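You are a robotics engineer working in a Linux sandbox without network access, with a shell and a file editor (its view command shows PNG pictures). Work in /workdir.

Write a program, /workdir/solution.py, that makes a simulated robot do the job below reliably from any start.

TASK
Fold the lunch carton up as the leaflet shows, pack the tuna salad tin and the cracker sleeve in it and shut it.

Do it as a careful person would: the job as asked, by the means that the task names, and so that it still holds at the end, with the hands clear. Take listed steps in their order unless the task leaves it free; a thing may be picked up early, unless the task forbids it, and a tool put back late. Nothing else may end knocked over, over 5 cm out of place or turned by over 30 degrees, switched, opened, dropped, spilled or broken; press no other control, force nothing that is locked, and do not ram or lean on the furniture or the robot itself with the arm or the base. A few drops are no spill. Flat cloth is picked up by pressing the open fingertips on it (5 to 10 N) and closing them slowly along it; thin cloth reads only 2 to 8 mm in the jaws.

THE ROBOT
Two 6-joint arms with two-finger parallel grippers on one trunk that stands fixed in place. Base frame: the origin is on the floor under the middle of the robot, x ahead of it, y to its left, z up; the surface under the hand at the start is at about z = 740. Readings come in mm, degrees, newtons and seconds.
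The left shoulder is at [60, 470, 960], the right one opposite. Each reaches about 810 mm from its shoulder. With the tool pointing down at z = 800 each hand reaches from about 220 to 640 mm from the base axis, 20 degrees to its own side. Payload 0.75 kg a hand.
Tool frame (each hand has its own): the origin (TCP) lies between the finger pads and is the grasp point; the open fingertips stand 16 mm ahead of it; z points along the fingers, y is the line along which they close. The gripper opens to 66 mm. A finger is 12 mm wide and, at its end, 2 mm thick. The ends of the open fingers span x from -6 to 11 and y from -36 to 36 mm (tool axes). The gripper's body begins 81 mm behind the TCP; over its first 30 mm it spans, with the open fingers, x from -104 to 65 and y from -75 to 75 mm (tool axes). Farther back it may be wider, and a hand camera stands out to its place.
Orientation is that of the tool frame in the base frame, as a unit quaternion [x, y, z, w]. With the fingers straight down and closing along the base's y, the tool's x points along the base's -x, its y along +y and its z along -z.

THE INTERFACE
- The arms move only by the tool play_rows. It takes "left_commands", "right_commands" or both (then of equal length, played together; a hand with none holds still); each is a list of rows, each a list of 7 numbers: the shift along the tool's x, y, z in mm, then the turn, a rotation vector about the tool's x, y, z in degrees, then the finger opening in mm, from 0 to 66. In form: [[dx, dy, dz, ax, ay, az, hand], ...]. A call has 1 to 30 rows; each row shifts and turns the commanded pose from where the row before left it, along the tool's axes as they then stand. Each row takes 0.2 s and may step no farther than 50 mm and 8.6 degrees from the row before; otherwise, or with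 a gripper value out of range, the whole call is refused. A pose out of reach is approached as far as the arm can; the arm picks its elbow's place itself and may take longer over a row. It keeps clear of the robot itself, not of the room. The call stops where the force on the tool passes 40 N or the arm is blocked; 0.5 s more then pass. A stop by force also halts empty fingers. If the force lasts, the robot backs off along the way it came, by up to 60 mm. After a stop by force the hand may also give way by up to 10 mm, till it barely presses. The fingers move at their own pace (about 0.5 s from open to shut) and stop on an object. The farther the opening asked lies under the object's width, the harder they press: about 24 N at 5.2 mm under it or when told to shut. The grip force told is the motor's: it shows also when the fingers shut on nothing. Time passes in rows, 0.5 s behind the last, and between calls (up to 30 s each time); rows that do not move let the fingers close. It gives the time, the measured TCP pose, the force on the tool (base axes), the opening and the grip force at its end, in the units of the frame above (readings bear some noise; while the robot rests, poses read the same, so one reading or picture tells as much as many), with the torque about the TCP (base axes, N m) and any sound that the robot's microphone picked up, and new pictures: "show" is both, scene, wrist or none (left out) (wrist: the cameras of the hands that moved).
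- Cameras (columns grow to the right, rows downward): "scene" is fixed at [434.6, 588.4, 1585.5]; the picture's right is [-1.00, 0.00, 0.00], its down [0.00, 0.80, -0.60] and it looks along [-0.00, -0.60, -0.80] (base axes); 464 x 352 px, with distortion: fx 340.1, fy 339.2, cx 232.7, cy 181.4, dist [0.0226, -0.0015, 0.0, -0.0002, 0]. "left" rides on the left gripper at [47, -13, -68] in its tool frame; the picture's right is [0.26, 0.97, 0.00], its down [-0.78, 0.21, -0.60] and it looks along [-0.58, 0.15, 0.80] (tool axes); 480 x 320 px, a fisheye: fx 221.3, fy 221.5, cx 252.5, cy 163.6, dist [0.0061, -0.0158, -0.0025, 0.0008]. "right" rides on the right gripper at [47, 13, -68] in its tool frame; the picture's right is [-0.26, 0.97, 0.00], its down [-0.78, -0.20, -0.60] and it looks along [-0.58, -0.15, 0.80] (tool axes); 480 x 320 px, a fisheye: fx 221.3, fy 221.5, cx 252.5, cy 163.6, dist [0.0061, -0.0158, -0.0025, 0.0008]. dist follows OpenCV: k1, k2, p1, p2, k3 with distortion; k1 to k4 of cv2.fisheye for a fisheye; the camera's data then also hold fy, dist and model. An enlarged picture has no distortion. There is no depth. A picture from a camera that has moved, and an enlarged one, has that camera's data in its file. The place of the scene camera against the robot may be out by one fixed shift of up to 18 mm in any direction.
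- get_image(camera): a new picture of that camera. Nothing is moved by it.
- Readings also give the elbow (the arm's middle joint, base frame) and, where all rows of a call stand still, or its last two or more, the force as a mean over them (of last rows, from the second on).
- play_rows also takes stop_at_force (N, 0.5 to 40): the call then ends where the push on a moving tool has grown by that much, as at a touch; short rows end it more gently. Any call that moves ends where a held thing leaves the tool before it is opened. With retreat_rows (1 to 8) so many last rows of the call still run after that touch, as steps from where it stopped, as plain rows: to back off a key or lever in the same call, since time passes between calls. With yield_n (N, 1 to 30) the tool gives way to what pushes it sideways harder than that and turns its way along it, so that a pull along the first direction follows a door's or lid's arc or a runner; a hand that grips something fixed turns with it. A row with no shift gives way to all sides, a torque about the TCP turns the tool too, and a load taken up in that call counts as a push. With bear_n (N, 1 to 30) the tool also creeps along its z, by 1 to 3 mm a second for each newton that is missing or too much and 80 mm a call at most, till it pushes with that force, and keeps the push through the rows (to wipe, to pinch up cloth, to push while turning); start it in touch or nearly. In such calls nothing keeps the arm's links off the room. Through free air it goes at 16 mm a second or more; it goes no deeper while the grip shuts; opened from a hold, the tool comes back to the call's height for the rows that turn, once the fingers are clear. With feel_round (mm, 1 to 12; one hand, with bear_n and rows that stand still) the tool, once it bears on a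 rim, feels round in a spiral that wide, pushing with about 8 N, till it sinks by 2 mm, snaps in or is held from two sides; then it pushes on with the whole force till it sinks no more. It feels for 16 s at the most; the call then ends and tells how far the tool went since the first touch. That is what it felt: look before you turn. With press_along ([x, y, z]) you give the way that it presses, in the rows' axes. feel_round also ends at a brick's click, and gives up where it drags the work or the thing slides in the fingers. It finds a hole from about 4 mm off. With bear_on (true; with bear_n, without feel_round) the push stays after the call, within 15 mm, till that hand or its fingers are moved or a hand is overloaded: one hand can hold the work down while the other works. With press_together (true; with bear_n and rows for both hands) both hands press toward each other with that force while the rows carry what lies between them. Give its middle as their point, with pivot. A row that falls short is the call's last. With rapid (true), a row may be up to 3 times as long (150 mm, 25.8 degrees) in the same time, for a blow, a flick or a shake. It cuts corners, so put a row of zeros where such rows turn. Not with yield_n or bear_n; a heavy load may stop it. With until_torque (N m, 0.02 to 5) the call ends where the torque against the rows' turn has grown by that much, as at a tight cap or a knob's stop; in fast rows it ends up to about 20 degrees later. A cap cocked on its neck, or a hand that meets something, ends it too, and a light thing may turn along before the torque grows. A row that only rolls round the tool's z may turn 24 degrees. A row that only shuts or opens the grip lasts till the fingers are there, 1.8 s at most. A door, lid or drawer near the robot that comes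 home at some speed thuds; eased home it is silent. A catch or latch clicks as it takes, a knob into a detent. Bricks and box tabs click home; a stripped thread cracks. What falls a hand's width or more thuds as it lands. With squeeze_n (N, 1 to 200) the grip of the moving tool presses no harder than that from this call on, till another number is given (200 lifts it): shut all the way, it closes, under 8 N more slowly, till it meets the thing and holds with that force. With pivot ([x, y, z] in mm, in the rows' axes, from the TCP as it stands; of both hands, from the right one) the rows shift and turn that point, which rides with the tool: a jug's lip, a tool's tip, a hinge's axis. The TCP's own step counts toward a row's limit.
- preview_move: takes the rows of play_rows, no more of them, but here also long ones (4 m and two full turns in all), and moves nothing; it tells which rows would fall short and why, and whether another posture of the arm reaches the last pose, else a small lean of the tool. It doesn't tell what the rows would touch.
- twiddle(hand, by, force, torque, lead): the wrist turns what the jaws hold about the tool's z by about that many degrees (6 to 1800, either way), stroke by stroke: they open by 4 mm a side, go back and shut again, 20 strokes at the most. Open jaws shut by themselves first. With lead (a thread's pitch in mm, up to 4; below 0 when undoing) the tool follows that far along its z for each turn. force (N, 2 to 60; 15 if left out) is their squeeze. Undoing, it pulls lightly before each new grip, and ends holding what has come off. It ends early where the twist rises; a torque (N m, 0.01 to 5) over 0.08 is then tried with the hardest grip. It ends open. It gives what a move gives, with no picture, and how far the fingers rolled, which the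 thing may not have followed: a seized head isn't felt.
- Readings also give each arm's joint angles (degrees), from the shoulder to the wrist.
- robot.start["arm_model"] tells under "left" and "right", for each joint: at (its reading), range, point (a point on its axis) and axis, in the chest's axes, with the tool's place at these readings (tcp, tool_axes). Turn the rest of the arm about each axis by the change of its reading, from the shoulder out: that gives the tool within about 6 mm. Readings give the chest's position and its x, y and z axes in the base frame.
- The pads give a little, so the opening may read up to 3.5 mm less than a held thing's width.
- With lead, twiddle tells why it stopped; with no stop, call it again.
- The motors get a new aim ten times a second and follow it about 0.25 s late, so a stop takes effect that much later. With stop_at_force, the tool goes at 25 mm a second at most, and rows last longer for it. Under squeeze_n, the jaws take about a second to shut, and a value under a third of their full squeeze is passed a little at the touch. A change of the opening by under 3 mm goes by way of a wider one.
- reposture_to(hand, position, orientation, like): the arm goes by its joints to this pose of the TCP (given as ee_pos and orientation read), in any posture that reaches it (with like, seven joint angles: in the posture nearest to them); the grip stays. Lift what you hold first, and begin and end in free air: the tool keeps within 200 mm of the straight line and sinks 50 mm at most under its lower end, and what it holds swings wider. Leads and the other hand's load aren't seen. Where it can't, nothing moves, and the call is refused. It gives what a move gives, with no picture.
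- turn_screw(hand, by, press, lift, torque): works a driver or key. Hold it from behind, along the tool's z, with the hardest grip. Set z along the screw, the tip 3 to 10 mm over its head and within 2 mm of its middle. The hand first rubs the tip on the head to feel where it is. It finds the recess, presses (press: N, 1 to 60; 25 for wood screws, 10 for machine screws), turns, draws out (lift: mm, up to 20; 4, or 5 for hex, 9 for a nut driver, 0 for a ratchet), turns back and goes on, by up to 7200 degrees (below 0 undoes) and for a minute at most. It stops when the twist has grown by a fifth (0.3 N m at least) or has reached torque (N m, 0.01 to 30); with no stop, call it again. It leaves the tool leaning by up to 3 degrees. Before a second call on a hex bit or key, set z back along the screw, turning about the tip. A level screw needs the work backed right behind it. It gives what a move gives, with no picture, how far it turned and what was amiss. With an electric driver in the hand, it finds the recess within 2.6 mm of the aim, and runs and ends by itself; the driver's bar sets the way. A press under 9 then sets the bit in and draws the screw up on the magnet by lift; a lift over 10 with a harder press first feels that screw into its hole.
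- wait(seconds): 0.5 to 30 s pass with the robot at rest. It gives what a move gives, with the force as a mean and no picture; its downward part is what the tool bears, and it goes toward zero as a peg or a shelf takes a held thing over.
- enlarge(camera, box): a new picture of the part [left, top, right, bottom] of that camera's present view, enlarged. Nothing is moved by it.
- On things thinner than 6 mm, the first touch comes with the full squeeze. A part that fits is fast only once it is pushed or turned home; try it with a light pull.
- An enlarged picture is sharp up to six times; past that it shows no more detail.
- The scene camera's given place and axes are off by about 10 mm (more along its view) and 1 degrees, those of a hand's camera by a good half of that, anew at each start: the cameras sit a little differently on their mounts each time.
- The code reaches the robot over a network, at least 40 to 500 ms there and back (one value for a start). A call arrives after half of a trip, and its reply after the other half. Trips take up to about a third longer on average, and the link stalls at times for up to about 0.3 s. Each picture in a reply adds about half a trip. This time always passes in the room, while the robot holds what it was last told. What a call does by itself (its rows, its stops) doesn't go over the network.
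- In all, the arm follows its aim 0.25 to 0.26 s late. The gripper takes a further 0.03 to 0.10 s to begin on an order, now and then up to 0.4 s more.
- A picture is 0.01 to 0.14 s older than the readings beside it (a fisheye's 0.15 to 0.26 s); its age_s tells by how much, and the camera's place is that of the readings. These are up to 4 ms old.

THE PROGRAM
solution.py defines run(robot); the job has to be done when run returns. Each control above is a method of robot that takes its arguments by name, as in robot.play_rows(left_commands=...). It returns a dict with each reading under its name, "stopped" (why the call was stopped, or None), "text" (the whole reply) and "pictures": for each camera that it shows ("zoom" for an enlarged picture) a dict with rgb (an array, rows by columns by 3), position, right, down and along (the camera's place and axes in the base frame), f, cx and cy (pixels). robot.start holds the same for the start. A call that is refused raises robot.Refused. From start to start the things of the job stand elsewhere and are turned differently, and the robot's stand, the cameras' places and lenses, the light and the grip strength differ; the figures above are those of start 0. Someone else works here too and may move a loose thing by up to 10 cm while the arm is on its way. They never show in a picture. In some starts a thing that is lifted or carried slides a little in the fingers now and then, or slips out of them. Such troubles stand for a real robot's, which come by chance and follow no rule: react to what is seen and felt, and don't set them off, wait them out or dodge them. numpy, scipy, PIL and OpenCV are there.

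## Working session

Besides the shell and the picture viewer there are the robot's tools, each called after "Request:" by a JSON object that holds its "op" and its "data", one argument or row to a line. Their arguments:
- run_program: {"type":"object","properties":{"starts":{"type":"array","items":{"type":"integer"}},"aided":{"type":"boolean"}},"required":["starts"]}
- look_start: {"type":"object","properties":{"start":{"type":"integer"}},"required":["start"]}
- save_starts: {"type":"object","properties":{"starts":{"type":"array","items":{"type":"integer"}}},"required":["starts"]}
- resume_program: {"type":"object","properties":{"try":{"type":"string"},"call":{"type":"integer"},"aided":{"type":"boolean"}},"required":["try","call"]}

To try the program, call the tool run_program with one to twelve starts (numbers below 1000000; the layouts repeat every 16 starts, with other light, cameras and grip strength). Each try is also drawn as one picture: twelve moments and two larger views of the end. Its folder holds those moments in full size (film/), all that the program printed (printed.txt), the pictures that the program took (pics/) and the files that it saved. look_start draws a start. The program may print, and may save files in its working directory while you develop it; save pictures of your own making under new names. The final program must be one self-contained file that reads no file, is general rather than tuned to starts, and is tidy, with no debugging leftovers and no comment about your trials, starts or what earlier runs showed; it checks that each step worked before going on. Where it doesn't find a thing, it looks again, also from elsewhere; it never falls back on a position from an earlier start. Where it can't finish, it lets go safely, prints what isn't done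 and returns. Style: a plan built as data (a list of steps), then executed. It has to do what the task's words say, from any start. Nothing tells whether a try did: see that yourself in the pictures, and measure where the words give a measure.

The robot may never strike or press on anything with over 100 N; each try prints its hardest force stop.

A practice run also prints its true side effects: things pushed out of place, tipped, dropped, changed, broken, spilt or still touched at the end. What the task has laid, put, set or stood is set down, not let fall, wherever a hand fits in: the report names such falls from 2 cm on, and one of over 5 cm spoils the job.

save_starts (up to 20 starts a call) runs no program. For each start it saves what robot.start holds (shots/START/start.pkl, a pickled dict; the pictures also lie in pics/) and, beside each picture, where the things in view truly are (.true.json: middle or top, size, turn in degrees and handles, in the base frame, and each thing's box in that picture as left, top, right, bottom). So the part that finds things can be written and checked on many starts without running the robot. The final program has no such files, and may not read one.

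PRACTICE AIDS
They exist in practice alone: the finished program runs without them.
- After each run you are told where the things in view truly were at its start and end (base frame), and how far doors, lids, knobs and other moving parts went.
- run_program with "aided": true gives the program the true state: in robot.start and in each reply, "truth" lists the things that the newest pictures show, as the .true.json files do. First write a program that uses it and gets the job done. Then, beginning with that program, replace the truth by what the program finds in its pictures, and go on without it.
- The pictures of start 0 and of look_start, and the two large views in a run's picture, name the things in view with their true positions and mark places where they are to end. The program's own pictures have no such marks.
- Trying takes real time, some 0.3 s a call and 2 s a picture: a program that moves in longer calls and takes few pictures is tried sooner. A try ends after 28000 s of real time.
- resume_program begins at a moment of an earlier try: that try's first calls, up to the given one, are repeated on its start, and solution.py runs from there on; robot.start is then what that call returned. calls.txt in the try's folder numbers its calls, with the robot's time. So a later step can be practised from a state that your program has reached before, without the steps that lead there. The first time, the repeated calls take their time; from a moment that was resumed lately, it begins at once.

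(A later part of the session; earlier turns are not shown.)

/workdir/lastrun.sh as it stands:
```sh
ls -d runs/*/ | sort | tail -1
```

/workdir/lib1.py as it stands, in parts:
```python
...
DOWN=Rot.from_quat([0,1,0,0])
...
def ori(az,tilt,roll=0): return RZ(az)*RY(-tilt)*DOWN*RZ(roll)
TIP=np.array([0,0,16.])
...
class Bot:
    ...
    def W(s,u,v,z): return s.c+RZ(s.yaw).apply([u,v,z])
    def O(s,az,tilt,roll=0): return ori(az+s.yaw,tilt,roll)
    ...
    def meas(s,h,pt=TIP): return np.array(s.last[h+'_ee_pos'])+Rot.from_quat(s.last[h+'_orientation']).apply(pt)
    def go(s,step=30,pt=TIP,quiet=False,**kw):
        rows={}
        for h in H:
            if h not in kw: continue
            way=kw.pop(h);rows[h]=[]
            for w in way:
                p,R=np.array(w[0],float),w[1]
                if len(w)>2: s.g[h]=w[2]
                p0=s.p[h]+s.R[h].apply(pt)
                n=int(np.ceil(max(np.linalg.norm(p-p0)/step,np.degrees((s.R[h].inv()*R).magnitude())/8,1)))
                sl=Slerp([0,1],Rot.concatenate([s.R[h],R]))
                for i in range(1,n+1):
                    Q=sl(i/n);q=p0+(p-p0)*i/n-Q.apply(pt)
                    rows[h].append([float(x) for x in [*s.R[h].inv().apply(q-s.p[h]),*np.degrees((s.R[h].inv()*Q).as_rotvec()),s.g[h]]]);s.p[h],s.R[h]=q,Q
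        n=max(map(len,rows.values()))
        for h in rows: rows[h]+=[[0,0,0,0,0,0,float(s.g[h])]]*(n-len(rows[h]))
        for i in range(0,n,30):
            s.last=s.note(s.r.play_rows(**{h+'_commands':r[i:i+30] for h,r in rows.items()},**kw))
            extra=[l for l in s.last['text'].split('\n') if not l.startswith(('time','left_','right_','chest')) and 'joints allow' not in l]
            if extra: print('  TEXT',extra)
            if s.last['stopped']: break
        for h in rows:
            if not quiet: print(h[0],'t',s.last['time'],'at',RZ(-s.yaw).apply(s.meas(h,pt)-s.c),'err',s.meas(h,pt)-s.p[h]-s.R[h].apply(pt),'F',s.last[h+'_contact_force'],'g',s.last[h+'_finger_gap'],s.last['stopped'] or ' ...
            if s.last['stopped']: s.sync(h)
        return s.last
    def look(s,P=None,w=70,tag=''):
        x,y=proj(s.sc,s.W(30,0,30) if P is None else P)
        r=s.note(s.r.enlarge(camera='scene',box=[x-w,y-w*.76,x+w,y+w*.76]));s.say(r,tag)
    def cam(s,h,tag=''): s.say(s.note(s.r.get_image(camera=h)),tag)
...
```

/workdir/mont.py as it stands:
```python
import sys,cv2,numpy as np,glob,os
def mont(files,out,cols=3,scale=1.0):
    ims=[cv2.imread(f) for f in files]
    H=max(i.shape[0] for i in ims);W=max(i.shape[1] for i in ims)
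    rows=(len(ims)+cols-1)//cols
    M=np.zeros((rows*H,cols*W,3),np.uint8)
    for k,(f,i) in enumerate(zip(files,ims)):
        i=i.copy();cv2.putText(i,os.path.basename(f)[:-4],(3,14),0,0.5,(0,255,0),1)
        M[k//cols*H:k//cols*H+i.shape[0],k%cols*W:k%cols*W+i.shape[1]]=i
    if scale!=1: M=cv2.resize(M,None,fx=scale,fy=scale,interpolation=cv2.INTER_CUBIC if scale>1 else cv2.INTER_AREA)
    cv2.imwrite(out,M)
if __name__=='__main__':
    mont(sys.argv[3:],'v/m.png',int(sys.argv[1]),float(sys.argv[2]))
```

View /workdir/v/m.png

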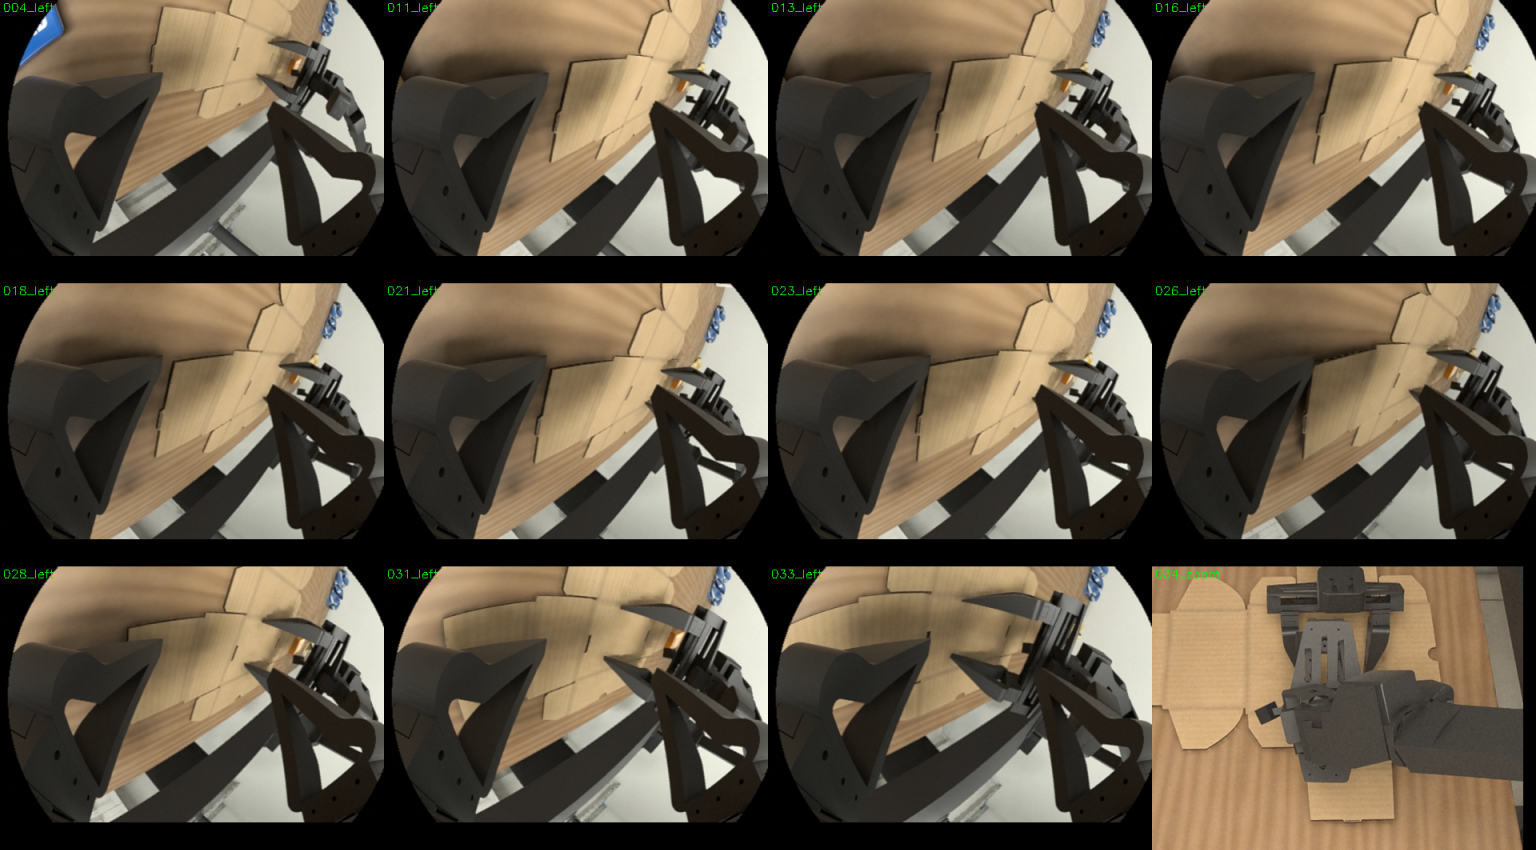

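```bash
cd /workdir; head -12 runs/007_start0/printed.txt; cat lib1.py > solution.py; cat >> solution.py <<'E'
def run(robot):
    b=Bot(robot);W,O=b.W,b.O
    Rh=O(90,35);Rl=O(-90,45,90)
    b.go(right=[(W(0,-20,40),Rh,66)],left=[(W(0,235,80),Rl,66)])
    b.go(right=[(W(0,-20,-12),Rh)],step=5)
    pt=np.array([0,-34.,16])
    b.cam('left')
    for z in (0,-6): b.go(left=[(W(25,228,z),Rl)],pt=pt)
    b.cam('left')
    for v in (220,215,210,205):
        b.go(left=[(W(25,v,-6),Rl)],pt=pt,step=3); b.cam('left')
    for v,z in ((205,5),(203,15),(195,30),(180,50),(160,60),(120,70)):
        b.go(left=[(W(25,v,z),Rl)],pt=pt,step=3); b.cam('left')
    b.look(W(0,100,20))
E
```

```text
l t 5.2 at [ -2.1 230.3  77.2] err [-2.3 -4.6 -2.8] F [5.1, -0.9, -3.3] g 66.0 
r t 5.2 at [ -1.  -17.8  43. ] err [-1.   2.3  3. ] F [-2.6, -2.2, 2.4] g 66.0 
r t 7.9 at [ -2.  -18.2   8. ] err [ 2.1  5.9 14. ] F [-6.4, -7.9, 13.3] g 66.0 
  LOOK  [386.0, 4.0, 741.0] -92.0 0 
l t 9.3 at [ 22.7 232.8   3. ] err [-2.3 -2.1  3. ] F [-3.1, 1.9, 3.2] g 66.0 
l t 10.2 at [ 23.7 232.6  -3.9] err [-1.4 -2.4  4.1] F [-4.9, 3.4, 5.3] g 65.9 
l t 11.1 at [ 23.7 232.8  -4.3] err [-1.3 -2.2  7.7] F [-9.0, 7.7, 15.9] g 64.9 
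l t 11.9 at [ 23.7 233.2  -4.9] err [-1.3 -1.8 11.1] F [-13.8, 11.1, 23.1] g 64.1 
l t 12.8 at [ 23.8 233.2  -5.3] err [-1.2 -1.7 14.7] F [-16.6, 15.2, 29.3] g 63.5 
  LOOK  [386.0, 4.0, 741.0] -92.0 0 
  TEXT ['stops so far: 1, the hardest at 41 N', 'stopped in row 5 (left hand): the force on the tool passed its limit at 41 N (the readings are from after the stop); the commanded pose is now the measured one']
l t 14.5 at [ 23.5 232.6  -4.4] err [-1.1 12.6 13.6] F [-0.7, 0.2, 3.6] g 65.3 stopped in row 5 (left hand): the force on the tool passed its limit at 41 N (the readings are from after the stop); the commanded pose is now the measured one
```

Request:
{"op": "run_program", "data": {
  "starts": [0],
  "aided": true
}}

```text
start 0: the program ran to its end; ended at 31 s after 27 calls; force stops 0; side effects: lunch carton is still touched; picture: runs/008_start0/film.png
truly, at the start (base frame, mm): lunch carton middle [382.0, -1.0, 741.0], turned -92.0 degrees; tuna salad tin middle [433.0, 342.0, 749.0], turned -69.0 degrees; lunch carton inside top [386.0, -1.0, 743.0], turned -92.0 degrees; cracker sleeve middle [360.0, -313.0, 749.0], turned -81.0 degrees; lunch carton left front ear middle [306.0, 102.0, 741.0], turned to -0.0 degrees (shut 90.0, open 0.0); lunch carton left outer wall middle [386.0, 114.0, 741.0], turned to -0.0 degrees (shut 90.0, open 0.0); lunch carton left wall top middle [387.0, 148.0, 741.0], turned to -0.0 degrees (shut 90.0, open 0.0); lunch carton left inner wall middle [388.0, 182.0, 741.0], turned to -0.0 degrees (shut 90.0, open 0.0); lunch carton right wall top middle [377.0, -151.0, 741.0], turned to -0.0 degrees (shut 90.0, open 0.0); lunch carton right front ear middle [300.0, -100.0, 741.0], turned to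 -0.0 degrees (shut 90.0, open 0.0); lunch carton right inner wall middle [376.0, -185.0, 741.0], turned to -0.0 degrees (shut 90.0, open 0.0); lunch carton right outer wall middle [378.0, -116.0, 741.0], turned to -0.0 degrees (shut 90.0, open 0.0); lunch carton front wall middle [302.0, 1.0, 741.0], turned to 0.0 degrees (shut 90.0, open 0.0); lunch carton left back ear middle [464.0, 97.0, 741.0], turned to 0.0 degrees (shut 90.0, open 0.0); lunch carton right back ear middle [458.0, -105.0, 741.0], turned to 0.0 degrees (shut 90.0, open 0.0); lunch carton back wall middle [463.0, -4.0, 741.0], turned to -0.0 degrees (shut 90.0, open 0.0)
truly, at the end (base frame, mm): lunch carton middle [395.0, 1.0, 741.0], turned -98.0 degrees; tuna salad tin middle [433.0, 342.0, 749.0], turned -69.0 degrees; lunch carton inside top [399.0, 0.0, 743.0], turned -98.0 degrees; cracker sleeve middle [360.0, -313.0, 749.0], turned -81.0 degrees; lunch carton front wall middle [315.0, 12.0, 742.0], turned to 0.1 degrees (shut 90.0, open 0.0); lunch carton back wall middle [475.0, -11.0, 742.0], turned to -0.0 degrees (shut 90.0, open 0.0); lunch carton right outer wall middle [378.0, -113.0, 742.0], turned to 0.0 degrees (shut 90.0, open 0.0); lunch carton right front ear middle [302.0, -88.0, 742.0], turned to 0.0 degrees (shut 90.0, open 0.0); lunch carton left outer wall middle [411.0, 115.0, 742.0], turned to 0.2 degrees (shut 90.0, open 0.0); lunch carton right back ear middle [458.0, -111.0, 742.0], turned to 0.0 degrees (shut 90.0, open 0.0); lunch carton left inner wall middle [420.0, 176.0, 761.0], turned to 40.0 degrees (shut 90.0, open 0.0); lunch carton left back ear middle [487.0, 90.0, 742.0], turned to 0.0 degrees (shut 90.0, open 0.0); lunch carton left wall top middle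 [416.0, 149.0, 742.0], turned to -0.6 degrees (shut 90.0, open 0.0); lunch carton right wall top middle [373.0, -147.0, 742.0], turned to -0.0 degrees (shut 90.0, open 0.0); lunch carton left front ear middle [331.0, 113.0, 742.0], turned to 0.0 degrees (shut 90.0, open 0.0); lunch carton right inner wall middle [368.0, -181.0, 742.0], turned to -0.0 degrees (shut 90.0, open 0.0)
truly, parts that move: lunch carton left front ear turns from 90 (shut) to 0 (open) degrees: -0 at the start, -0 to -0 on the way, 0 at the end; lunch carton left outer wall turns from 90 (shut) to 0 (open) degrees: -0 at the start, -0 to 1.1 on the way, 0.2 at the end; lunch carton left wall top turns from 90 (shut) to 0 (open) degrees: -0 at the start, -0.6 to 13.5 on the way, -0.6 at the end; lunch carton left inner wall turns from 90 (shut) to 0 (open) degrees: -0 at the start, -0 to 71.3 on the way, 40 at the end; lunch carton right wall top turns from 90 (shut) to 0 (open) degrees: -0 at the start, -0 to -0 on the way, -0 at the end; lunch carton right front ear turns from 90 (shut) to 0 (open) degrees: -0 at the start, -0 to -0 on the way, 0 at the end; lunch carton right inner wall turns from 90 (shut) to 0 (open) degrees: -0 at the start, -0 to -0 on the way, -0 at the end; lunch carton right outer wall turns from 90 (shut) to 0 (open) degrees: -0 at the start, -0 to -0 on the way, 0 at the end
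l t 5.2 at [ -2.1 230.3  77.2] err [-2.3 -4.6 -2.8] F [5.1, -0.9, -3.3] g 66.0 
r t 5.2 at [ -1.  -17.8  43. ] err [-1.   2.3  3. ] F [-2.6, -2.2, 2.4] g 66.0 
r t 8.1 at [ -1.4 -18.3   7.9] err [ 3.6  7.7 19.9] F [-6.4, -8.9, 19.2] g 66.0 
  LOOK  [387.0, 5.0, 741.0] -92.0 0 
l t 9.6 at [ 23.1 225.7   2.9] err [-1.9 -2.2  2.9] F [-3.1, 1.9, 3.2] g 66.0 
l t 10.4 at [ 24.3 224.4  -3.2] err [-0.8 -2.5  2.8] F [-3.9, 2.4, 3.8] g 66.0 
  LOOK  [387.0, 6.0, 741.0] -92.0 0 
l t 11.9 at [ 23.8 217.6  -3.3] err [-1.3 -2.4  2.7] F [-4.3, 2.0, 2.9] g 66.0 
  LOOK  [387.0, 6.0, 741.0] -92.0 0 
l t 13.2 at [ 19.7 217.1  -3.6] err [-0.4  1.8  2.4] F [-5.5, 4.9, 3.1] g 66.0 
  LOOK  [388.0, 6.0, 741.0] -93.0 0 
l t 14.7 at [ 20.8 217.1  -3.8] err [1.  5.7 2.2] F [-7.6, 8.0, 5.2] g 66.0 
  LOOK  [389.0, 5.0, 741.0] -94.0 0 
l t 16.1 at [ 22.1 216.6  -3.8] err [ 3.6 10.1  2.2] F [-6.7, 9.9, 7.6] g 66.0 
  LOOK  [391.0, 4.0, 741.0] -95.0 0 
l t 18.0 at [ 20.3 217.1  -1.6] err [ 1.1 10.8 -6.6] F [-2.1, 5.6, -2.0] g 66.0 
  LOOK  [392.0, 3.0, 741.0] -96.0 0 low=1
l t 19.7 at [ 23.4 215.3   4.7] err [  0.7  12.4 -10.3] F [-1.1, 5.9, -4.2] g 66.0 
  LOOK  [393.0, 3.0, 741.0] -96.0 0 liw=3 low=1 lwt=3
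l t 21.8 at [ 22.4 211.1  20.8] err [ 3.7 14.5 -9.2] F [0.1, 6.6, -3.3] g 66.0 
  LOOK  [394.0, 2.0, 741.0] -97.0 0 liw=12 lwt=11
l t 24.4 at [ 23.7 192.   45.7] err [ 4.5 10.2 -4.3] F [-1.2, 5.7, 0.8] g 66.0 
  LOOK  [395.0, 1.0, 741.0] -98.0 0 liw=39 lwt=13
l t 26.9 at [ 24.2 162.9  58.9] err [-0.4  3.  -1.1] F [-4.5, 3.8, 0.7] g 66.0 
  LOOK  [395.0, 1.0, 741.0] -98.0 0 liw=71 lwt=11
l t 30.6 at [ 24.5 120.   72.1] err [-0.4  0.1  2.1] F [-5.0, 3.9, 0.3] g 66.0 
  LOOK  [395.0, 1.0, 741.0] -98.0 0 liw=40
  LOOK  [395.0, 1.0, 741.0] -98.0 0 liw=40
```

```bash
cd /workdir; d=$(sh lastrun.sh); python3 mont.py 4 .8 $(ls $d/pics/*.png | tail -12)
```

```text
(no output)
```

View /workdir/v/m.png

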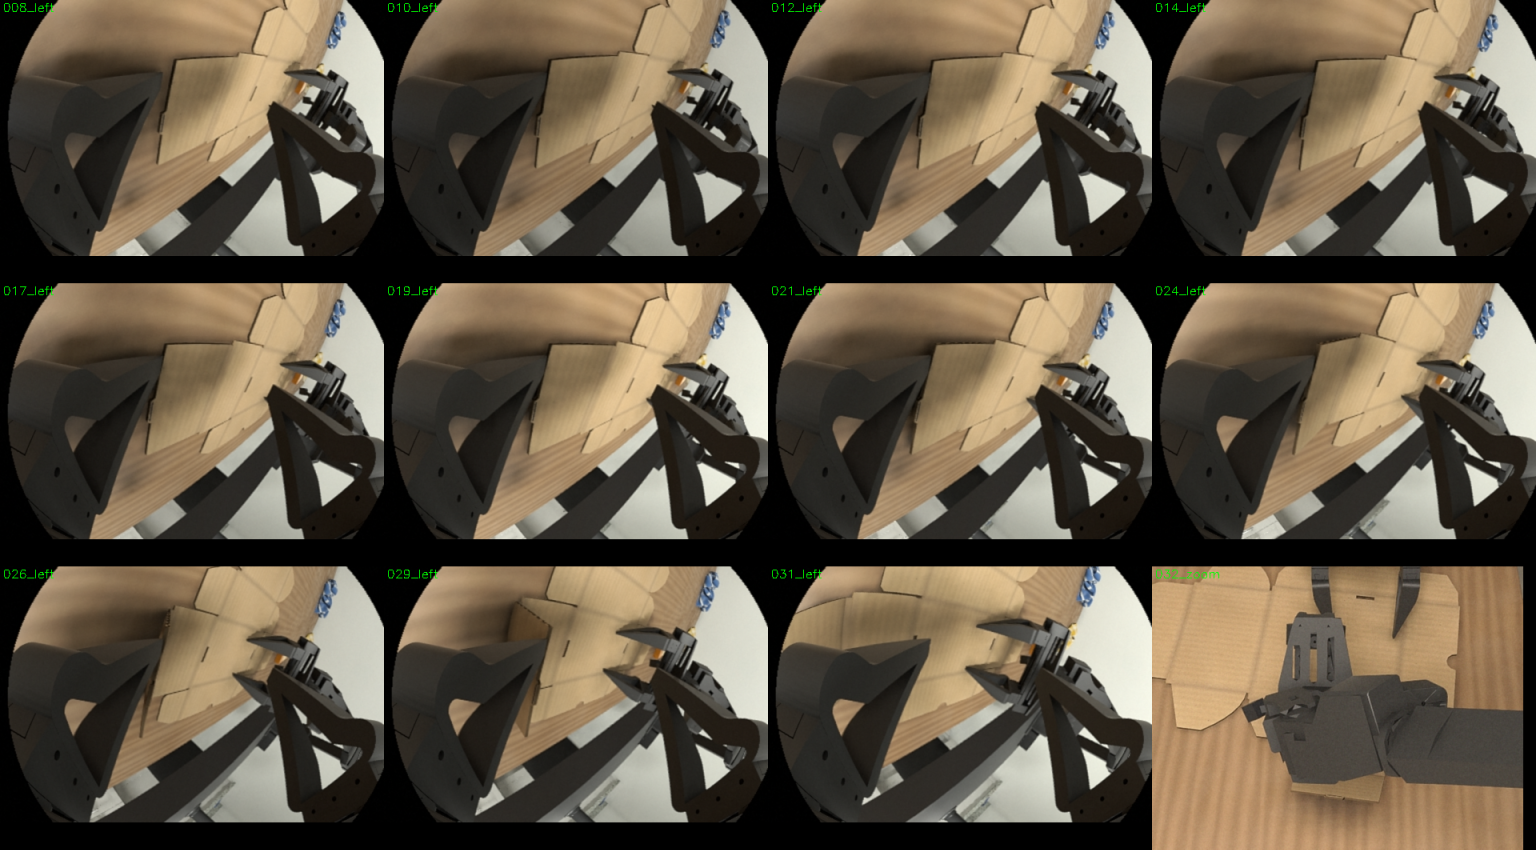

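```bash
cd /workdir; cat >> lib1.py <<'E'
    def touch(s,h,u,v,R,pt=TIP,z=14,lim=4.0):
        s.go(**{h:[(s.W(u,v,z+12),R),(s.W(u,v,z),R)]},pt=pt,quiet=True)
        zs=[s.meas(h,pt)[2]]
        while z>-25:
            z-=2.5;s.go(**{h:[(s.W(u,v,z),R)]},pt=pt,quiet=True);zs.append(s.meas(h,pt)[2])
            if len(zs)>2 and zs[-3]-zs[-1]<2.2: break
        print('touch',np.array(zs)-740,z,s.last[h+'_contact_force'])
        return z+2.5
E
cat lib1.py > solution.py; cat >> solution.py <<'E'
def run(robot):
    b=Bot(robot);W,O=b.W,b.O
    Rh=O(90,35);Rl=O(-90,35,90)
    b.go(right=[(W(-75,-40,40),Rh,0)],left=[(W(-75,150,60),Rl,0)])
    b.go(right=[(W(-75,-40,-12),Rh)],step=5)
    b.cam('right')
    z=b.touch('left',-75,145,Rl)
    b.go(left=[(W(-75,115,z),Rl)],step=3); b.cam('right')
    arc=lambda a,r: (W(-75,80+r*np.cos(np.radians(a)),r*np.sin(np.radians(a))),Rl)
    b.go(left=[arc(20,37),arc(40,37)],step=3); b.cam('right')
    for a in (60,80,100,120,140,160,175):
        b.go(left=[arc(a-30,30),arc(a,30)],step=4,quiet=True); b.cam('right',f'hold {a}')
        b.go(left=[arc(a-30,30),arc(max(a-70,15),30)],step=5,quiet=True); b.cam('right','rel')
        robot.wait(seconds=20); b.cam('right','20 s')
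        if a in (100,140):
            b.go(left=[arc(a-30,30),arc(a,30)],step=4,quiet=True);robot.wait(seconds=30); b.cam('right',f'hold long {a}')
            b.go(left=[arc(a-30,30),arc(max(a-70,15),30)],step=5,quiet=True); b.cam('right','rel')
            robot.wait(seconds=20); b.cam('right','20 s')
    for i in range(3):
        robot.wait(seconds=30); b.cam('right','30 s')
E
```

```text
(no output)
```

Request:
{"op": "run_program", "data": {
  "starts": [0],
  "aided": true
}}

```text
start 0: the program ran to its end; ended at 416 s after 80 calls; force stops 0; side effects: lunch carton front is still touched; picture: runs/009_start0/film.png
truly, at the start (base frame, mm): lunch carton middle [382.0, -1.0, 741.0], turned -92.0 degrees; tuna salad tin middle [433.0, 342.0, 749.0], turned -69.0 degrees; lunch carton inside top [386.0, -1.0, 743.0], turned -92.0 degrees; cracker sleeve middle [360.0, -313.0, 749.0], turned -81.0 degrees; lunch carton left front ear middle [306.0, 102.0, 741.0], turned to -0.0 degrees (shut 90.0, open 0.0); lunch carton left outer wall middle [386.0, 114.0, 741.0], turned to -0.0 degrees (shut 90.0, open 0.0); lunch carton left wall top middle [387.0, 148.0, 741.0], turned to -0.0 degrees (shut 90.0, open 0.0); lunch carton left inner wall middle [388.0, 182.0, 741.0], turned to -0.0 degrees (shut 90.0, open 0.0); lunch carton right wall top middle [377.0, -151.0, 741.0], turned to -0.0 degrees (shut 90.0, open 0.0); lunch carton right front ear middle [300.0, -100.0, 741.0], turned to -0.0 degrees (shut 90.0, open 0.0); lunch carton right inner wall middle [376.0, -185.0, 741.0], turned to -0.0 degrees (shut 90.0, open 0.0); lunch carton right outer wall middle [378.0, -116.0, 741.0], turned to -0.0 degrees (shut 90.0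, open 0.0); lunch carton front wall middle [302.0, 1.0, 741.0], turned to 0.0 degrees (shut 90.0, open 0.0); lunch carton left back ear middle [464.0, 97.0, 741.0], turned to 0.0 degrees (shut 90.0, open 0.0); lunch carton right back ear middle [458.0, -105.0, 741.0], turned to 0.0 degrees (shut 90.0, open 0.0); lunch carton back wall middle [463.0, -4.0, 741.0], turned to -0.0 degrees (shut 90.0, open 0.0)
truly, at the end (base frame, mm): lunch carton middle [390.0, 8.0, 742.0], turned -93.0 degrees; tuna salad tin middle [433.0, 342.0, 749.0], turned -69.0 degrees; lunch carton inside top [394.0, 8.0, 743.0], turned -93.0 degrees; cracker sleeve middle [360.0, -313.0, 749.0], turned -81.0 degrees; lunch carton front wall middle [310.0, 12.0, 741.0], turned to 0.0 degrees (shut 90.0, open 0.0); lunch carton left front ear middle [316.0, 113.0, 742.0], turned to 0.6 degrees (shut 90.0, open 0.0); lunch carton right front ear middle [306.0, -89.0, 742.0], turned to 0.2 degrees (shut 90.0, open 0.0); lunch carton left outer wall middle [396.0, 123.0, 742.0], turned to -0.0 degrees (shut 90.0, open 0.0); lunch carton right outer wall middle [384.0, -107.0, 742.0], turned to 0.0 degrees (shut 90.0, open 0.0); lunch carton left wall top middle [397.0, 158.0, 742.0], turned to -0.0 degrees (shut 90.0, open 0.0); lunch carton right wall top middle [382.0, -142.0, 742.0], turned to -0.0 degrees (shut 90.0, open 0.0); lunch carton left inner wall middle [399.0, 192.0, 742.0], turned to 0.0 degrees (shut 90.0, open 0.0); lunch carton left back ear middle [474.0, 105.0, 742.0], turned to -0.0 degrees (shut 90.0, open 0.0); lunch carton right inner wall middle [380.0, -176.0, 742.0], turned to -0.0 degrees (shut 90.0, open 0.0); lunch carton back wall middle [470.0, 4.0, 742.0],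 turned to -0.0 degrees (shut 90.0, open 0.0); lunch carton right back ear middle [463.0, -97.0, 742.0], turned to 0.1 degrees (shut 90.0, open 0.0)
truly, parts that move: lunch carton left front ear turns from 90 (shut) to 0 (open) degrees: -0 at the start, -0 to 0.9 on the way, 0.6 at the end; lunch carton left outer wall turns from 90 (shut) to 0 (open) degrees: -0 at the start, -0 to 0.1 on the way, -0 at the end; lunch carton left wall top turns from 90 (shut) to 0 (open) degrees: -0 at the start, -0 to -0 on the way, -0 at the end; lunch carton left inner wall turns from 90 (shut) to 0 (open) degrees: -0 at the start, -0 to -0 on the way, 0 at the end; lunch carton right wall top turns from 90 (shut) to 0 (open) degrees: -0 at the start, -0 to -0 on the way, -0 at the end; lunch carton right front ear turns from 90 (shut) to 0 (open) degrees: -0 at the start, -0 to 0.2 on the way, 0.2 at the end; lunch carton right inner wall turns from 90 (shut) to 0 (open) degrees: -0 at the start, -0 to -0 on the way, -0 at the end; lunch carton right outer wall turns from 90 (shut) to 0 (open) degrees: -0 at the start, -0 to 0.1 on the way, 0 at the end
l t 5.2 at [-74.  149.9  58.1] err [ 1.  -0.1 -1.9] F [4.4, -1.8, -3.3] g 0.0 
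r t 5.2 at [-76.  -38.7  44. ] err [-1.   1.3  4. ] F [-3.0, -3.1, 3.3] g 0.0 
r t 8.1 at [-76.4 -39.4   6.4] err [ 3.6  7.7 18.4] F [-5.7, -9.2, 20.3] g 0.0 
  LOOK  [387.0, 6.0, 742.0] -92.0 0 
touch [17.2 14.8 12.9 10.1  7.1  6.   4.   1.1 -2.2 -4.2 -4.3] -11.0 [-7.0, 8.1, 13.8]
l t 20.9 at [-63.8 128.3  -4.2] err [14.9 12.9  4.3] F [-4.3, 17.2, 11.6] g 0.0 
  LOOK  [389.0, 6.0, 742.0] -93.0 0 
l t 24.4 at [-77.9 110.9  18.5] err [-2.8  2.7 -5.3] F [-0.1, 0.3, -4.4] g 0.0 
  LOOK  [389.0, 6.0, 742.0] -93.0 0 lfe=1
  LOOK hold 60 [389.0, 6.0, 742.0] -93.0 0 lfe=1
  LOOK rel [389.0, 6.0, 742.0] -93.0 0 lfe=1
  LOOK 20 s [389.0, 6.0, 742.0] -93.0 0 lfe=1
  LOOK hold 80 [389.0, 7.0, 742.0] -93.0 0 lfe=1
  LOOK rel [389.0, 7.0, 742.0] -93.0 0 lfe=1
  LOOK 20 s [389.0, 7.0, 742.0] -93.0 0 lfe=1
  LOOK hold 100 [389.0, 7.0, 742.0] -93.0 0 lfe=1
  LOOK rel [389.0, 7.0, 742.0] -93.0 0 lfe=1
  LOOK 20 s [389.0, 7.0, 742.0] -93.0 0 lfe=1
  LOOK hold long 100 [389.0, 7.0, 742.0] -93.0 0 lfe=1
  LOOK rel [389.0, 7.0, 742.0] -93.0 0 lfe=1
  LOOK 20 s [390.0, 7.0, 742.0] -93.0 0 lfe=1
  LOOK hold 120 [390.0, 7.0, 742.0] -93.0 0 lfe=1
  LOOK rel [390.0, 7.0, 742.0] -93.0 0 lfe=1
  LOOK 20 s [390.0, 8.0, 742.0] -93.0 0 lfe=1
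  LOOK hold 140 [390.0, 8.0, 742.0] -93.0 0 lfe=1
  LOOK rel [390.0, 8.0, 742.0] -93.0 0 lfe=1
  LOOK 20 s [390.0, 8.0, 742.0] -93.0 0 lfe=1
  LOOK hold long 140 [390.0, 8.0, 742.0] -93.0 0 lfe=1
  LOOK rel [390.0, 8.0, 742.0] -93.0 0 lfe=1
  LOOK 20 s [390.0, 8.0, 742.0] -93.0 0 lfe=1
  LOOK hold 160 [390.0, 8.0, 742.0] -93.0 0 lfe=1
  LOOK rel [390.0, 8.0, 742.0] -93.0 0 lfe=1
  LOOK 20 s [390.0, 8.0, 742.0] -93.0 0 lfe=1
  LOOK hold 175 [390.0, 8.0, 742.0] -93.0 0 lfe=1
  LOOK rel [390.0, 8.0, 742.0] -93.0 0 lfe=1
  LOOK 20 s [390.0, 8.0, 742.0] -93.0 0 
  LOOK 30 s [390.0, 8.0, 742.0] -93.0 0 
  LOOK 30 s [390.0, 8.0, 742.0] -93.0 0 
  LOOK 30 s [390.0, 8.0, 742.0] -93.0 0
```

```bash
cd /workdir; d=$(sh lastrun.sh); head -12 $d/printed.txt; python3 mont.py 4 .8 $(ls $d/pics/*.png | grep -v 000_ | awk 'NR%4==2')
```

```text
l t 5.2 at [-74.  149.9  58.1] err [ 1.  -0.1 -1.9] F [4.4, -1.8, -3.3] g 0.0 
r t 5.2 at [-76.  -38.7  44. ] err [-1.   1.3  4. ] F [-3.0, -3.1, 3.3] g 0.0 
r t 8.1 at [-76.4 -39.4   6.4] err [ 3.6  7.7 18.4] F [-5.7, -9.2, 20.3] g 0.0 
  LOOK  [387.0, 6.0, 742.0] -92.0 0 
touch [17.2 14.8 12.9 10.1  7.1  6.   4.   1.1 -2.2 -4.2 -4.3] -11.0 [-7.0, 8.1, 13.8]
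l t 20.9 at [-63.8 128.3  -4.2] err [14.9 12.9  4.3] F [-4.3, 17.2, 11.6] g 0.0 
  LOOK  [389.0, 6.0, 742.0] -93.0 0 
l t 24.4 at [-77.9 110.9  18.5] err [-2.8  2.7 -5.3] F [-0.1, 0.3, -4.4] g 0.0 
  LOOK  [389.0, 6.0, 742.0] -93.0 0 lfe=1
  LOOK hold 60 [389.0, 6.0, 742.0] -93.0 0 lfe=1
  LOOK rel [389.0, 6.0, 742.0] -93.0 0 lfe=1
  LOOK 20 s [389.0, 6.0, 742.0] -93.0 0 lfe=1
```

View /workdir/v/m.png

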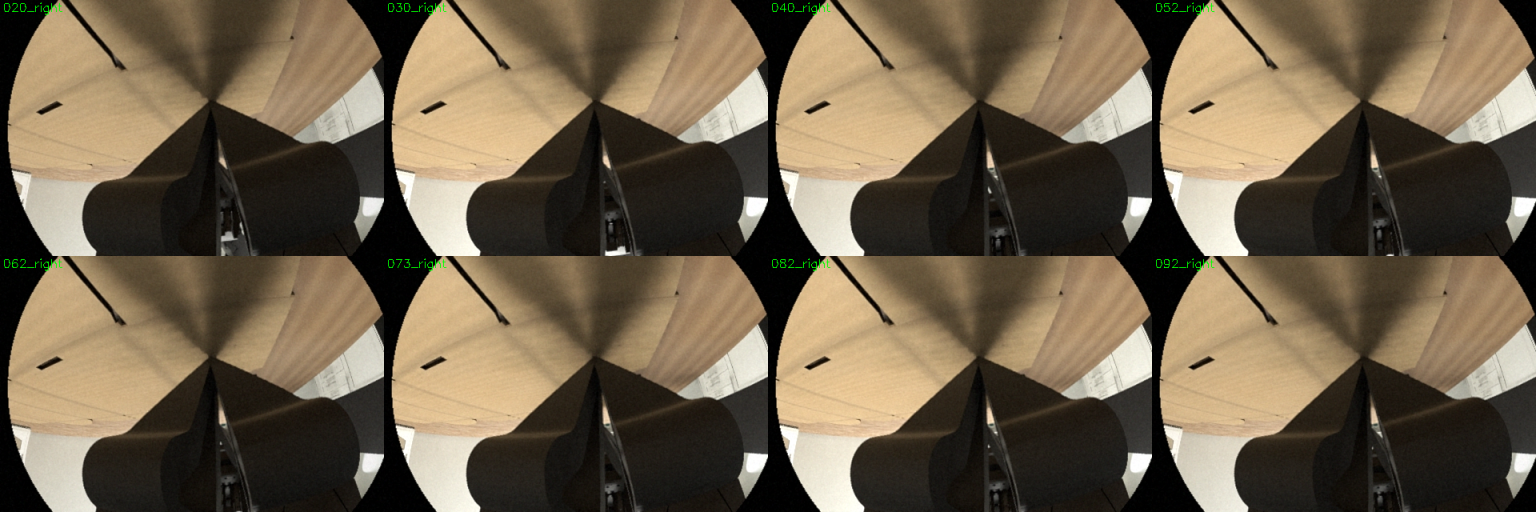

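```bash
cd /workdir; cat lib1.py > solution.py; cat >> solution.py <<'E'
def run(robot):
    b=Bot(robot);W,O=b.W,b.O
    b.go(right=[(b.meas('right')-[0,0,14],b.R['right'])])
    Rl=O(-90,45,90);pt=np.array([0,-34.,16])
    arc=lambda a,r: (W(0,150+r*np.cos(np.radians(a)),3+r*np.sin(np.radians(a))),Rl)
    b.go(left=[(W(0,220,80),Rl),(W(0,220,15),Rl)],pt=pt)
    for a in (70,100,130,160,180):
        b.go(left=[arc(max(a-75,20),40),arc(a-35,40),arc(a,40)],step=8,quiet=True,pt=pt); b.cam('left',f'hold {a}')
        b.go(left=[arc(a-35,40),arc(max(a-75,20),40)],step=10,quiet=True,pt=pt); b.cam('left','rel')
        if a in (130,):
            robot.wait(seconds=10); b.cam('left','10 s')
            b.go(left=[arc(a-35,40),arc(a,40)],step=8,quiet=True,pt=pt);robot.wait(seconds=15); b.cam('left',f'hold long {a}')
            b.go(left=[arc(a-35,40),arc(max(a-75,15),40)],step=10,quiet=True,pt=pt); b.cam('left','rel')
    for i in range(2):
        robot.wait(seconds=10); b.cam('left','10 s')
E
```

```text
(no output)
```

Request:
{"op": "resume_program", "data": {
  "try": "008_start0",
  "call": 26,
  "aided": true
}}

```text
start 0: the program ran to its end; ended at 112 s after 34 calls; force stops 1, the hardest at 40 N; side effects: lunch carton is still touched; lunch carton left inner is still touched; picture: runs/010_start0/film.png
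truly, at the start (base frame, mm): lunch carton middle [382.0, -1.0, 741.0], turned -92.0 degrees; tuna salad tin middle [433.0, 342.0, 749.0], turned -69.0 degrees; lunch carton inside top [386.0, -1.0, 743.0], turned -92.0 degrees; cracker sleeve middle [360.0, -313.0, 749.0], turned -81.0 degrees; lunch carton left front ear middle [306.0, 102.0, 741.0], turned to -0.0 degrees (shut 90.0, open 0.0); lunch carton left outer wall middle [386.0, 114.0, 741.0], turned to -0.0 degrees (shut 90.0, open 0.0); lunch carton left wall top middle [387.0, 148.0, 741.0], turned to -0.0 degrees (shut 90.0, open 0.0); lunch carton left inner wall middle [388.0, 182.0, 741.0], turned to -0.0 degrees (shut 90.0, open 0.0); lunch carton right wall top middle [377.0, -151.0, 741.0], turned to -0.0 degrees (shut 90.0, open 0.0); lunch carton right front ear middle [300.0, -100.0, 741.0], turned to -0.0 degrees (shut 90.0, open 0.0); lunch carton right inner wall middle [376.0, -185.0, 741.0], turned to -0.0 degrees (shut 90.0, open 0.0); lunch carton right outer wall middle [378.0, -116.0, 741.0], turned to -0.0 degrees (shut 90.0, open 0.0); lunch carton front wall middle [302.0, 1.0, 741.0], turned to 0.0 degrees (shut 90.0, open 0.0); lunch carton left back ear middle [464.0, 97.0, 741.0], turned to 0.0 degrees (shut 90.0, open 0.0); lunch carton right back ear middle [458.0, -105.0, 741.0], turned to 0.0 degrees (shut 90.0, open 0.0); lunch carton back wall middle [463.0, -4.0, 741.0], turned to -0.0 degrees (shut 90.0, open 0.0)
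truly, at the end (base frame, mm): lunch carton middle [391.0, -41.0, 741.0], turned -107.0 degrees; tuna salad tin middle [433.0, 342.0, 749.0], turned -69.0 degrees; lunch carton inside top [395.0, -43.0, 743.0], turned -107.0 degrees; cracker sleeve middle [360.0, -313.0, 749.0], turned -81.0 degrees; lunch carton left inner wall middle [433.0, 95.0, 772.0], turned to 106.0 degrees (shut 90.0, open 0.0); lunch carton left outer wall middle [425.0, 69.0, 742.0], turned to 1.3 degrees (shut 90.0, open 0.0); lunch carton left wall top middle [435.0, 102.0, 743.0], turned to 3.6 degrees (shut 90.0, open 0.0); lunch carton front wall middle [315.0, -18.0, 742.0], turned to 0.2 degrees (shut 90.0, open 0.0); lunch carton back wall middle [468.0, -65.0, 741.0], turned to -0.0 degrees (shut 90.0, open 0.0); lunch carton left front ear middle [345.0, 79.0, 742.0], turned to 0.0 degrees (shut 90.0, open 0.0); lunch carton left back ear middle [496.0, 32.0, 742.0], turned to 0.0 degrees (shut 90.0, open 0.0); lunch carton right outer wall middle [358.0, -151.0, 741.0], turned to 0.0 degrees (shut 90.0, open 0.0); lunch carton right front ear middle [286.0, -115.0, 742.0], turned to 0.0 degrees (shut 90.0, open 0.0); lunch carton right back ear middle [437.0, -161.0, 742.0], turned to 0.1 degrees (shut 90.0, open 0.0); lunch carton lid middle [544.0, -88.0, 741.0], turned to 0.0 degrees (shut 90.0, open 0.0); lunch carton right wall top middle [347.0, -185.0, 742.0], turned to 0.0 degrees (shut 90.0, open 0.0)
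truly, parts that move: lunch carton left front ear turns from 90 (shut) to 0 (open) degrees: -0 at the start, -0 to -0 on the way, 0 at the end; lunch carton left outer wall turns from 90 (shut) to 0 (open) degrees: -0 at the start, -0 to 9.3 on the way, 1.3 at the end; lunch carton left wall top turns from 90 (shut) to 0 (open) degrees: -0 at the start, -0.6 to 14.4 on the way, 3.6 at the end; lunch carton left inner wall turns from 90 (shut) to 0 (open) degrees: -0 at the start, -0 to 154.6 on the way, 106 at the end; lunch carton right wall top turns from 90 (shut) to 0 (open) degrees: -0 at the start, -0 to -0 on the way, 0 at the end; lunch carton right front ear turns from 90 (shut) to 0 (open) degrees: -0 at the start, -0 to 0.1 on the way, 0 at the end; lunch carton right inner wall turns from 90 (shut) to 0 (open) degrees: -0 at the start, -0 to -0 on the way, -0 at the end; lunch carton right outer wall turns from 90 (shut) to 0 (open) degrees: -0 at the start, -0 to 0.2 on the way, 0 at the end
  TEXT ['stops so far: 1, the hardest at 40 N', 'stopped in row 1 (right hand): the force on the tool passed its limit at 40 N (the readings are from after the stop); the commanded pose is now the measured one']
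r t 32.2 at [ -2.7 -16.    8.6] err [ 1.8  3.4 14.4] F [0.8, 0.5, 1.9] g 66.0 stopped in row 1 (right hand): the force on the tool passed its limit at 40 N (the readings are from after the stop); the commanded pose is now the measured one
  TEXT ['stops so far: 1, the hardest at 40 N']
l t 34.3 at [  2.3 215.6  21.7] err [ 1.6 -4.6  6.7] F [2.2, -0.2, 2.4] g 66.0 
  TEXT ['stops so far: 1, the hardest at 40 N']
  LOOK hold 70 [397.0, 5.0, 741.0] -98.0 0 liw=60 low=4 lwt=4
  TEXT ['stops so far: 1, the hardest at 40 N']
  LOOK rel [397.0, 4.0, 741.0] -99.0 0 liw=40 low=1 lwt=1
  TEXT ['stops so far: 1, the hardest at 40 N']
  LOOK hold 100 [398.0, 3.0, 741.0] -99.0 0 liw=78 low=9 lwt=9
  TEXT ['stops so far: 1, the hardest at 40 N']
  LOOK rel [398.0, 2.0, 741.0] -100.0 0 liw=42 low=1 lwt=2
  TEXT ['stops so far: 1, the hardest at 40 N']
  LOOK hold 130 [397.0, -9.0, 741.0] -102.0 0 liw=91 low=9 lwt=11
  TEXT ['stops so far: 1, the hardest at 40 N']
  LOOK rel [397.0, -12.0, 742.0] -102.0 0 liw=52 low=5 lwt=3
  LOOK 10 s [397.0, -12.0, 742.0] -102.0 0 liw=52 low=4 lwt=3
  TEXT ['stops so far: 1, the hardest at 40 N']
  LOOK hold long 130 [394.0, -26.0, 741.0] -104.0 0 liw=95 low=6 lwt=9
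  TEXT ['stops so far: 1, the hardest at 40 N']
  LOOK rel [394.0, -27.0, 742.0] -104.0 0 liw=59 low=3 lwt=2
  TEXT ['stops so far: 1, the hardest at 40 N']
  LOOK hold 160 [392.0, -36.0, 741.0] -105.0 0 liw=132 lwt=9
  TEXT ['stops so far: 1, the hardest at 40 N']
  LOOK rel [392.0, -37.0, 741.0] -106.0 0 liw=88 low=1 lwt=4
  TEXT ['stops so far: 1, the hardest at 40 N']
  LOOK hold 180 [391.0, -41.0, 741.0] -107.0 0 liw=155 lwt=14
  TEXT ['stops so far: 1, the hardest at 40 N']
  LOOK rel [391.0, -41.0, 741.0] -107.0 0 liw=110 lwt=4
  LOOK 10 s [391.0, -41.0, 741.0] -107.0 0 liw=107 lwt=4
  LOOK 10 s [391.0, -41.0, 741.0] -107.0 0 liw=106 low=1 lwt=4
```

```bash
cd /workdir; sh lastrun.sh
```

```text
runs/010_start0/
```

```bash
cd /workdir
sed -i "s/and 'joints allow' not in l\]/and 'joints allow' not in l and 'stops so' not in l and not l.startswith('stopped')]/" lib1.py
cat lib1.py > solution.py; cat >> solution.py <<'E'
def run(robot):
    b=Bot(robot);W,O=b.W,b.O
    D=[]
    park={'left':np.array([330,480,900.]),'right':np.array([330,-480,900.])}
    b.go(left=[(park['left'],DOWN)],right=[(park['right'],DOWN)],step=45)
    b.look(W(60,0,0),90);b.look(W(0,0,0),55)
    rng=np.random.default_rng(1)
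    for h,s in (('left',1),('right',-1)):
        P=[]
        for roll in (-90,-45,0,45,90):
            for k in range(5):
                az=-s*rng.uniform(35,115);tilt=rng.uniform(0,50)
                P.append(([rng.uniform(330,440),s*rng.uniform(30,190),740+rng.uniform(70,170)],ori(az,tilt,roll)))
        for p,R in P:
            r=b.go(**{h:[(p,R)]},step=45,quiet=True)
            if r['stopped']: print(r['stopped'])
            r2=robot.wait(seconds=.5)
            r3=robot.get_image(camera=h)
            D.append((h,b.p[h],b.R[h].as_quat(),r,r2,r3))
        b.go(**{h:[(park[h],DOWN)]},step=45)
    print(r3['text'],r3.keys())
    pickle.dump((D,b.T,robot.start['arm_model']),open('calib.pkl','wb'))
E
```

```text
(no output)
```

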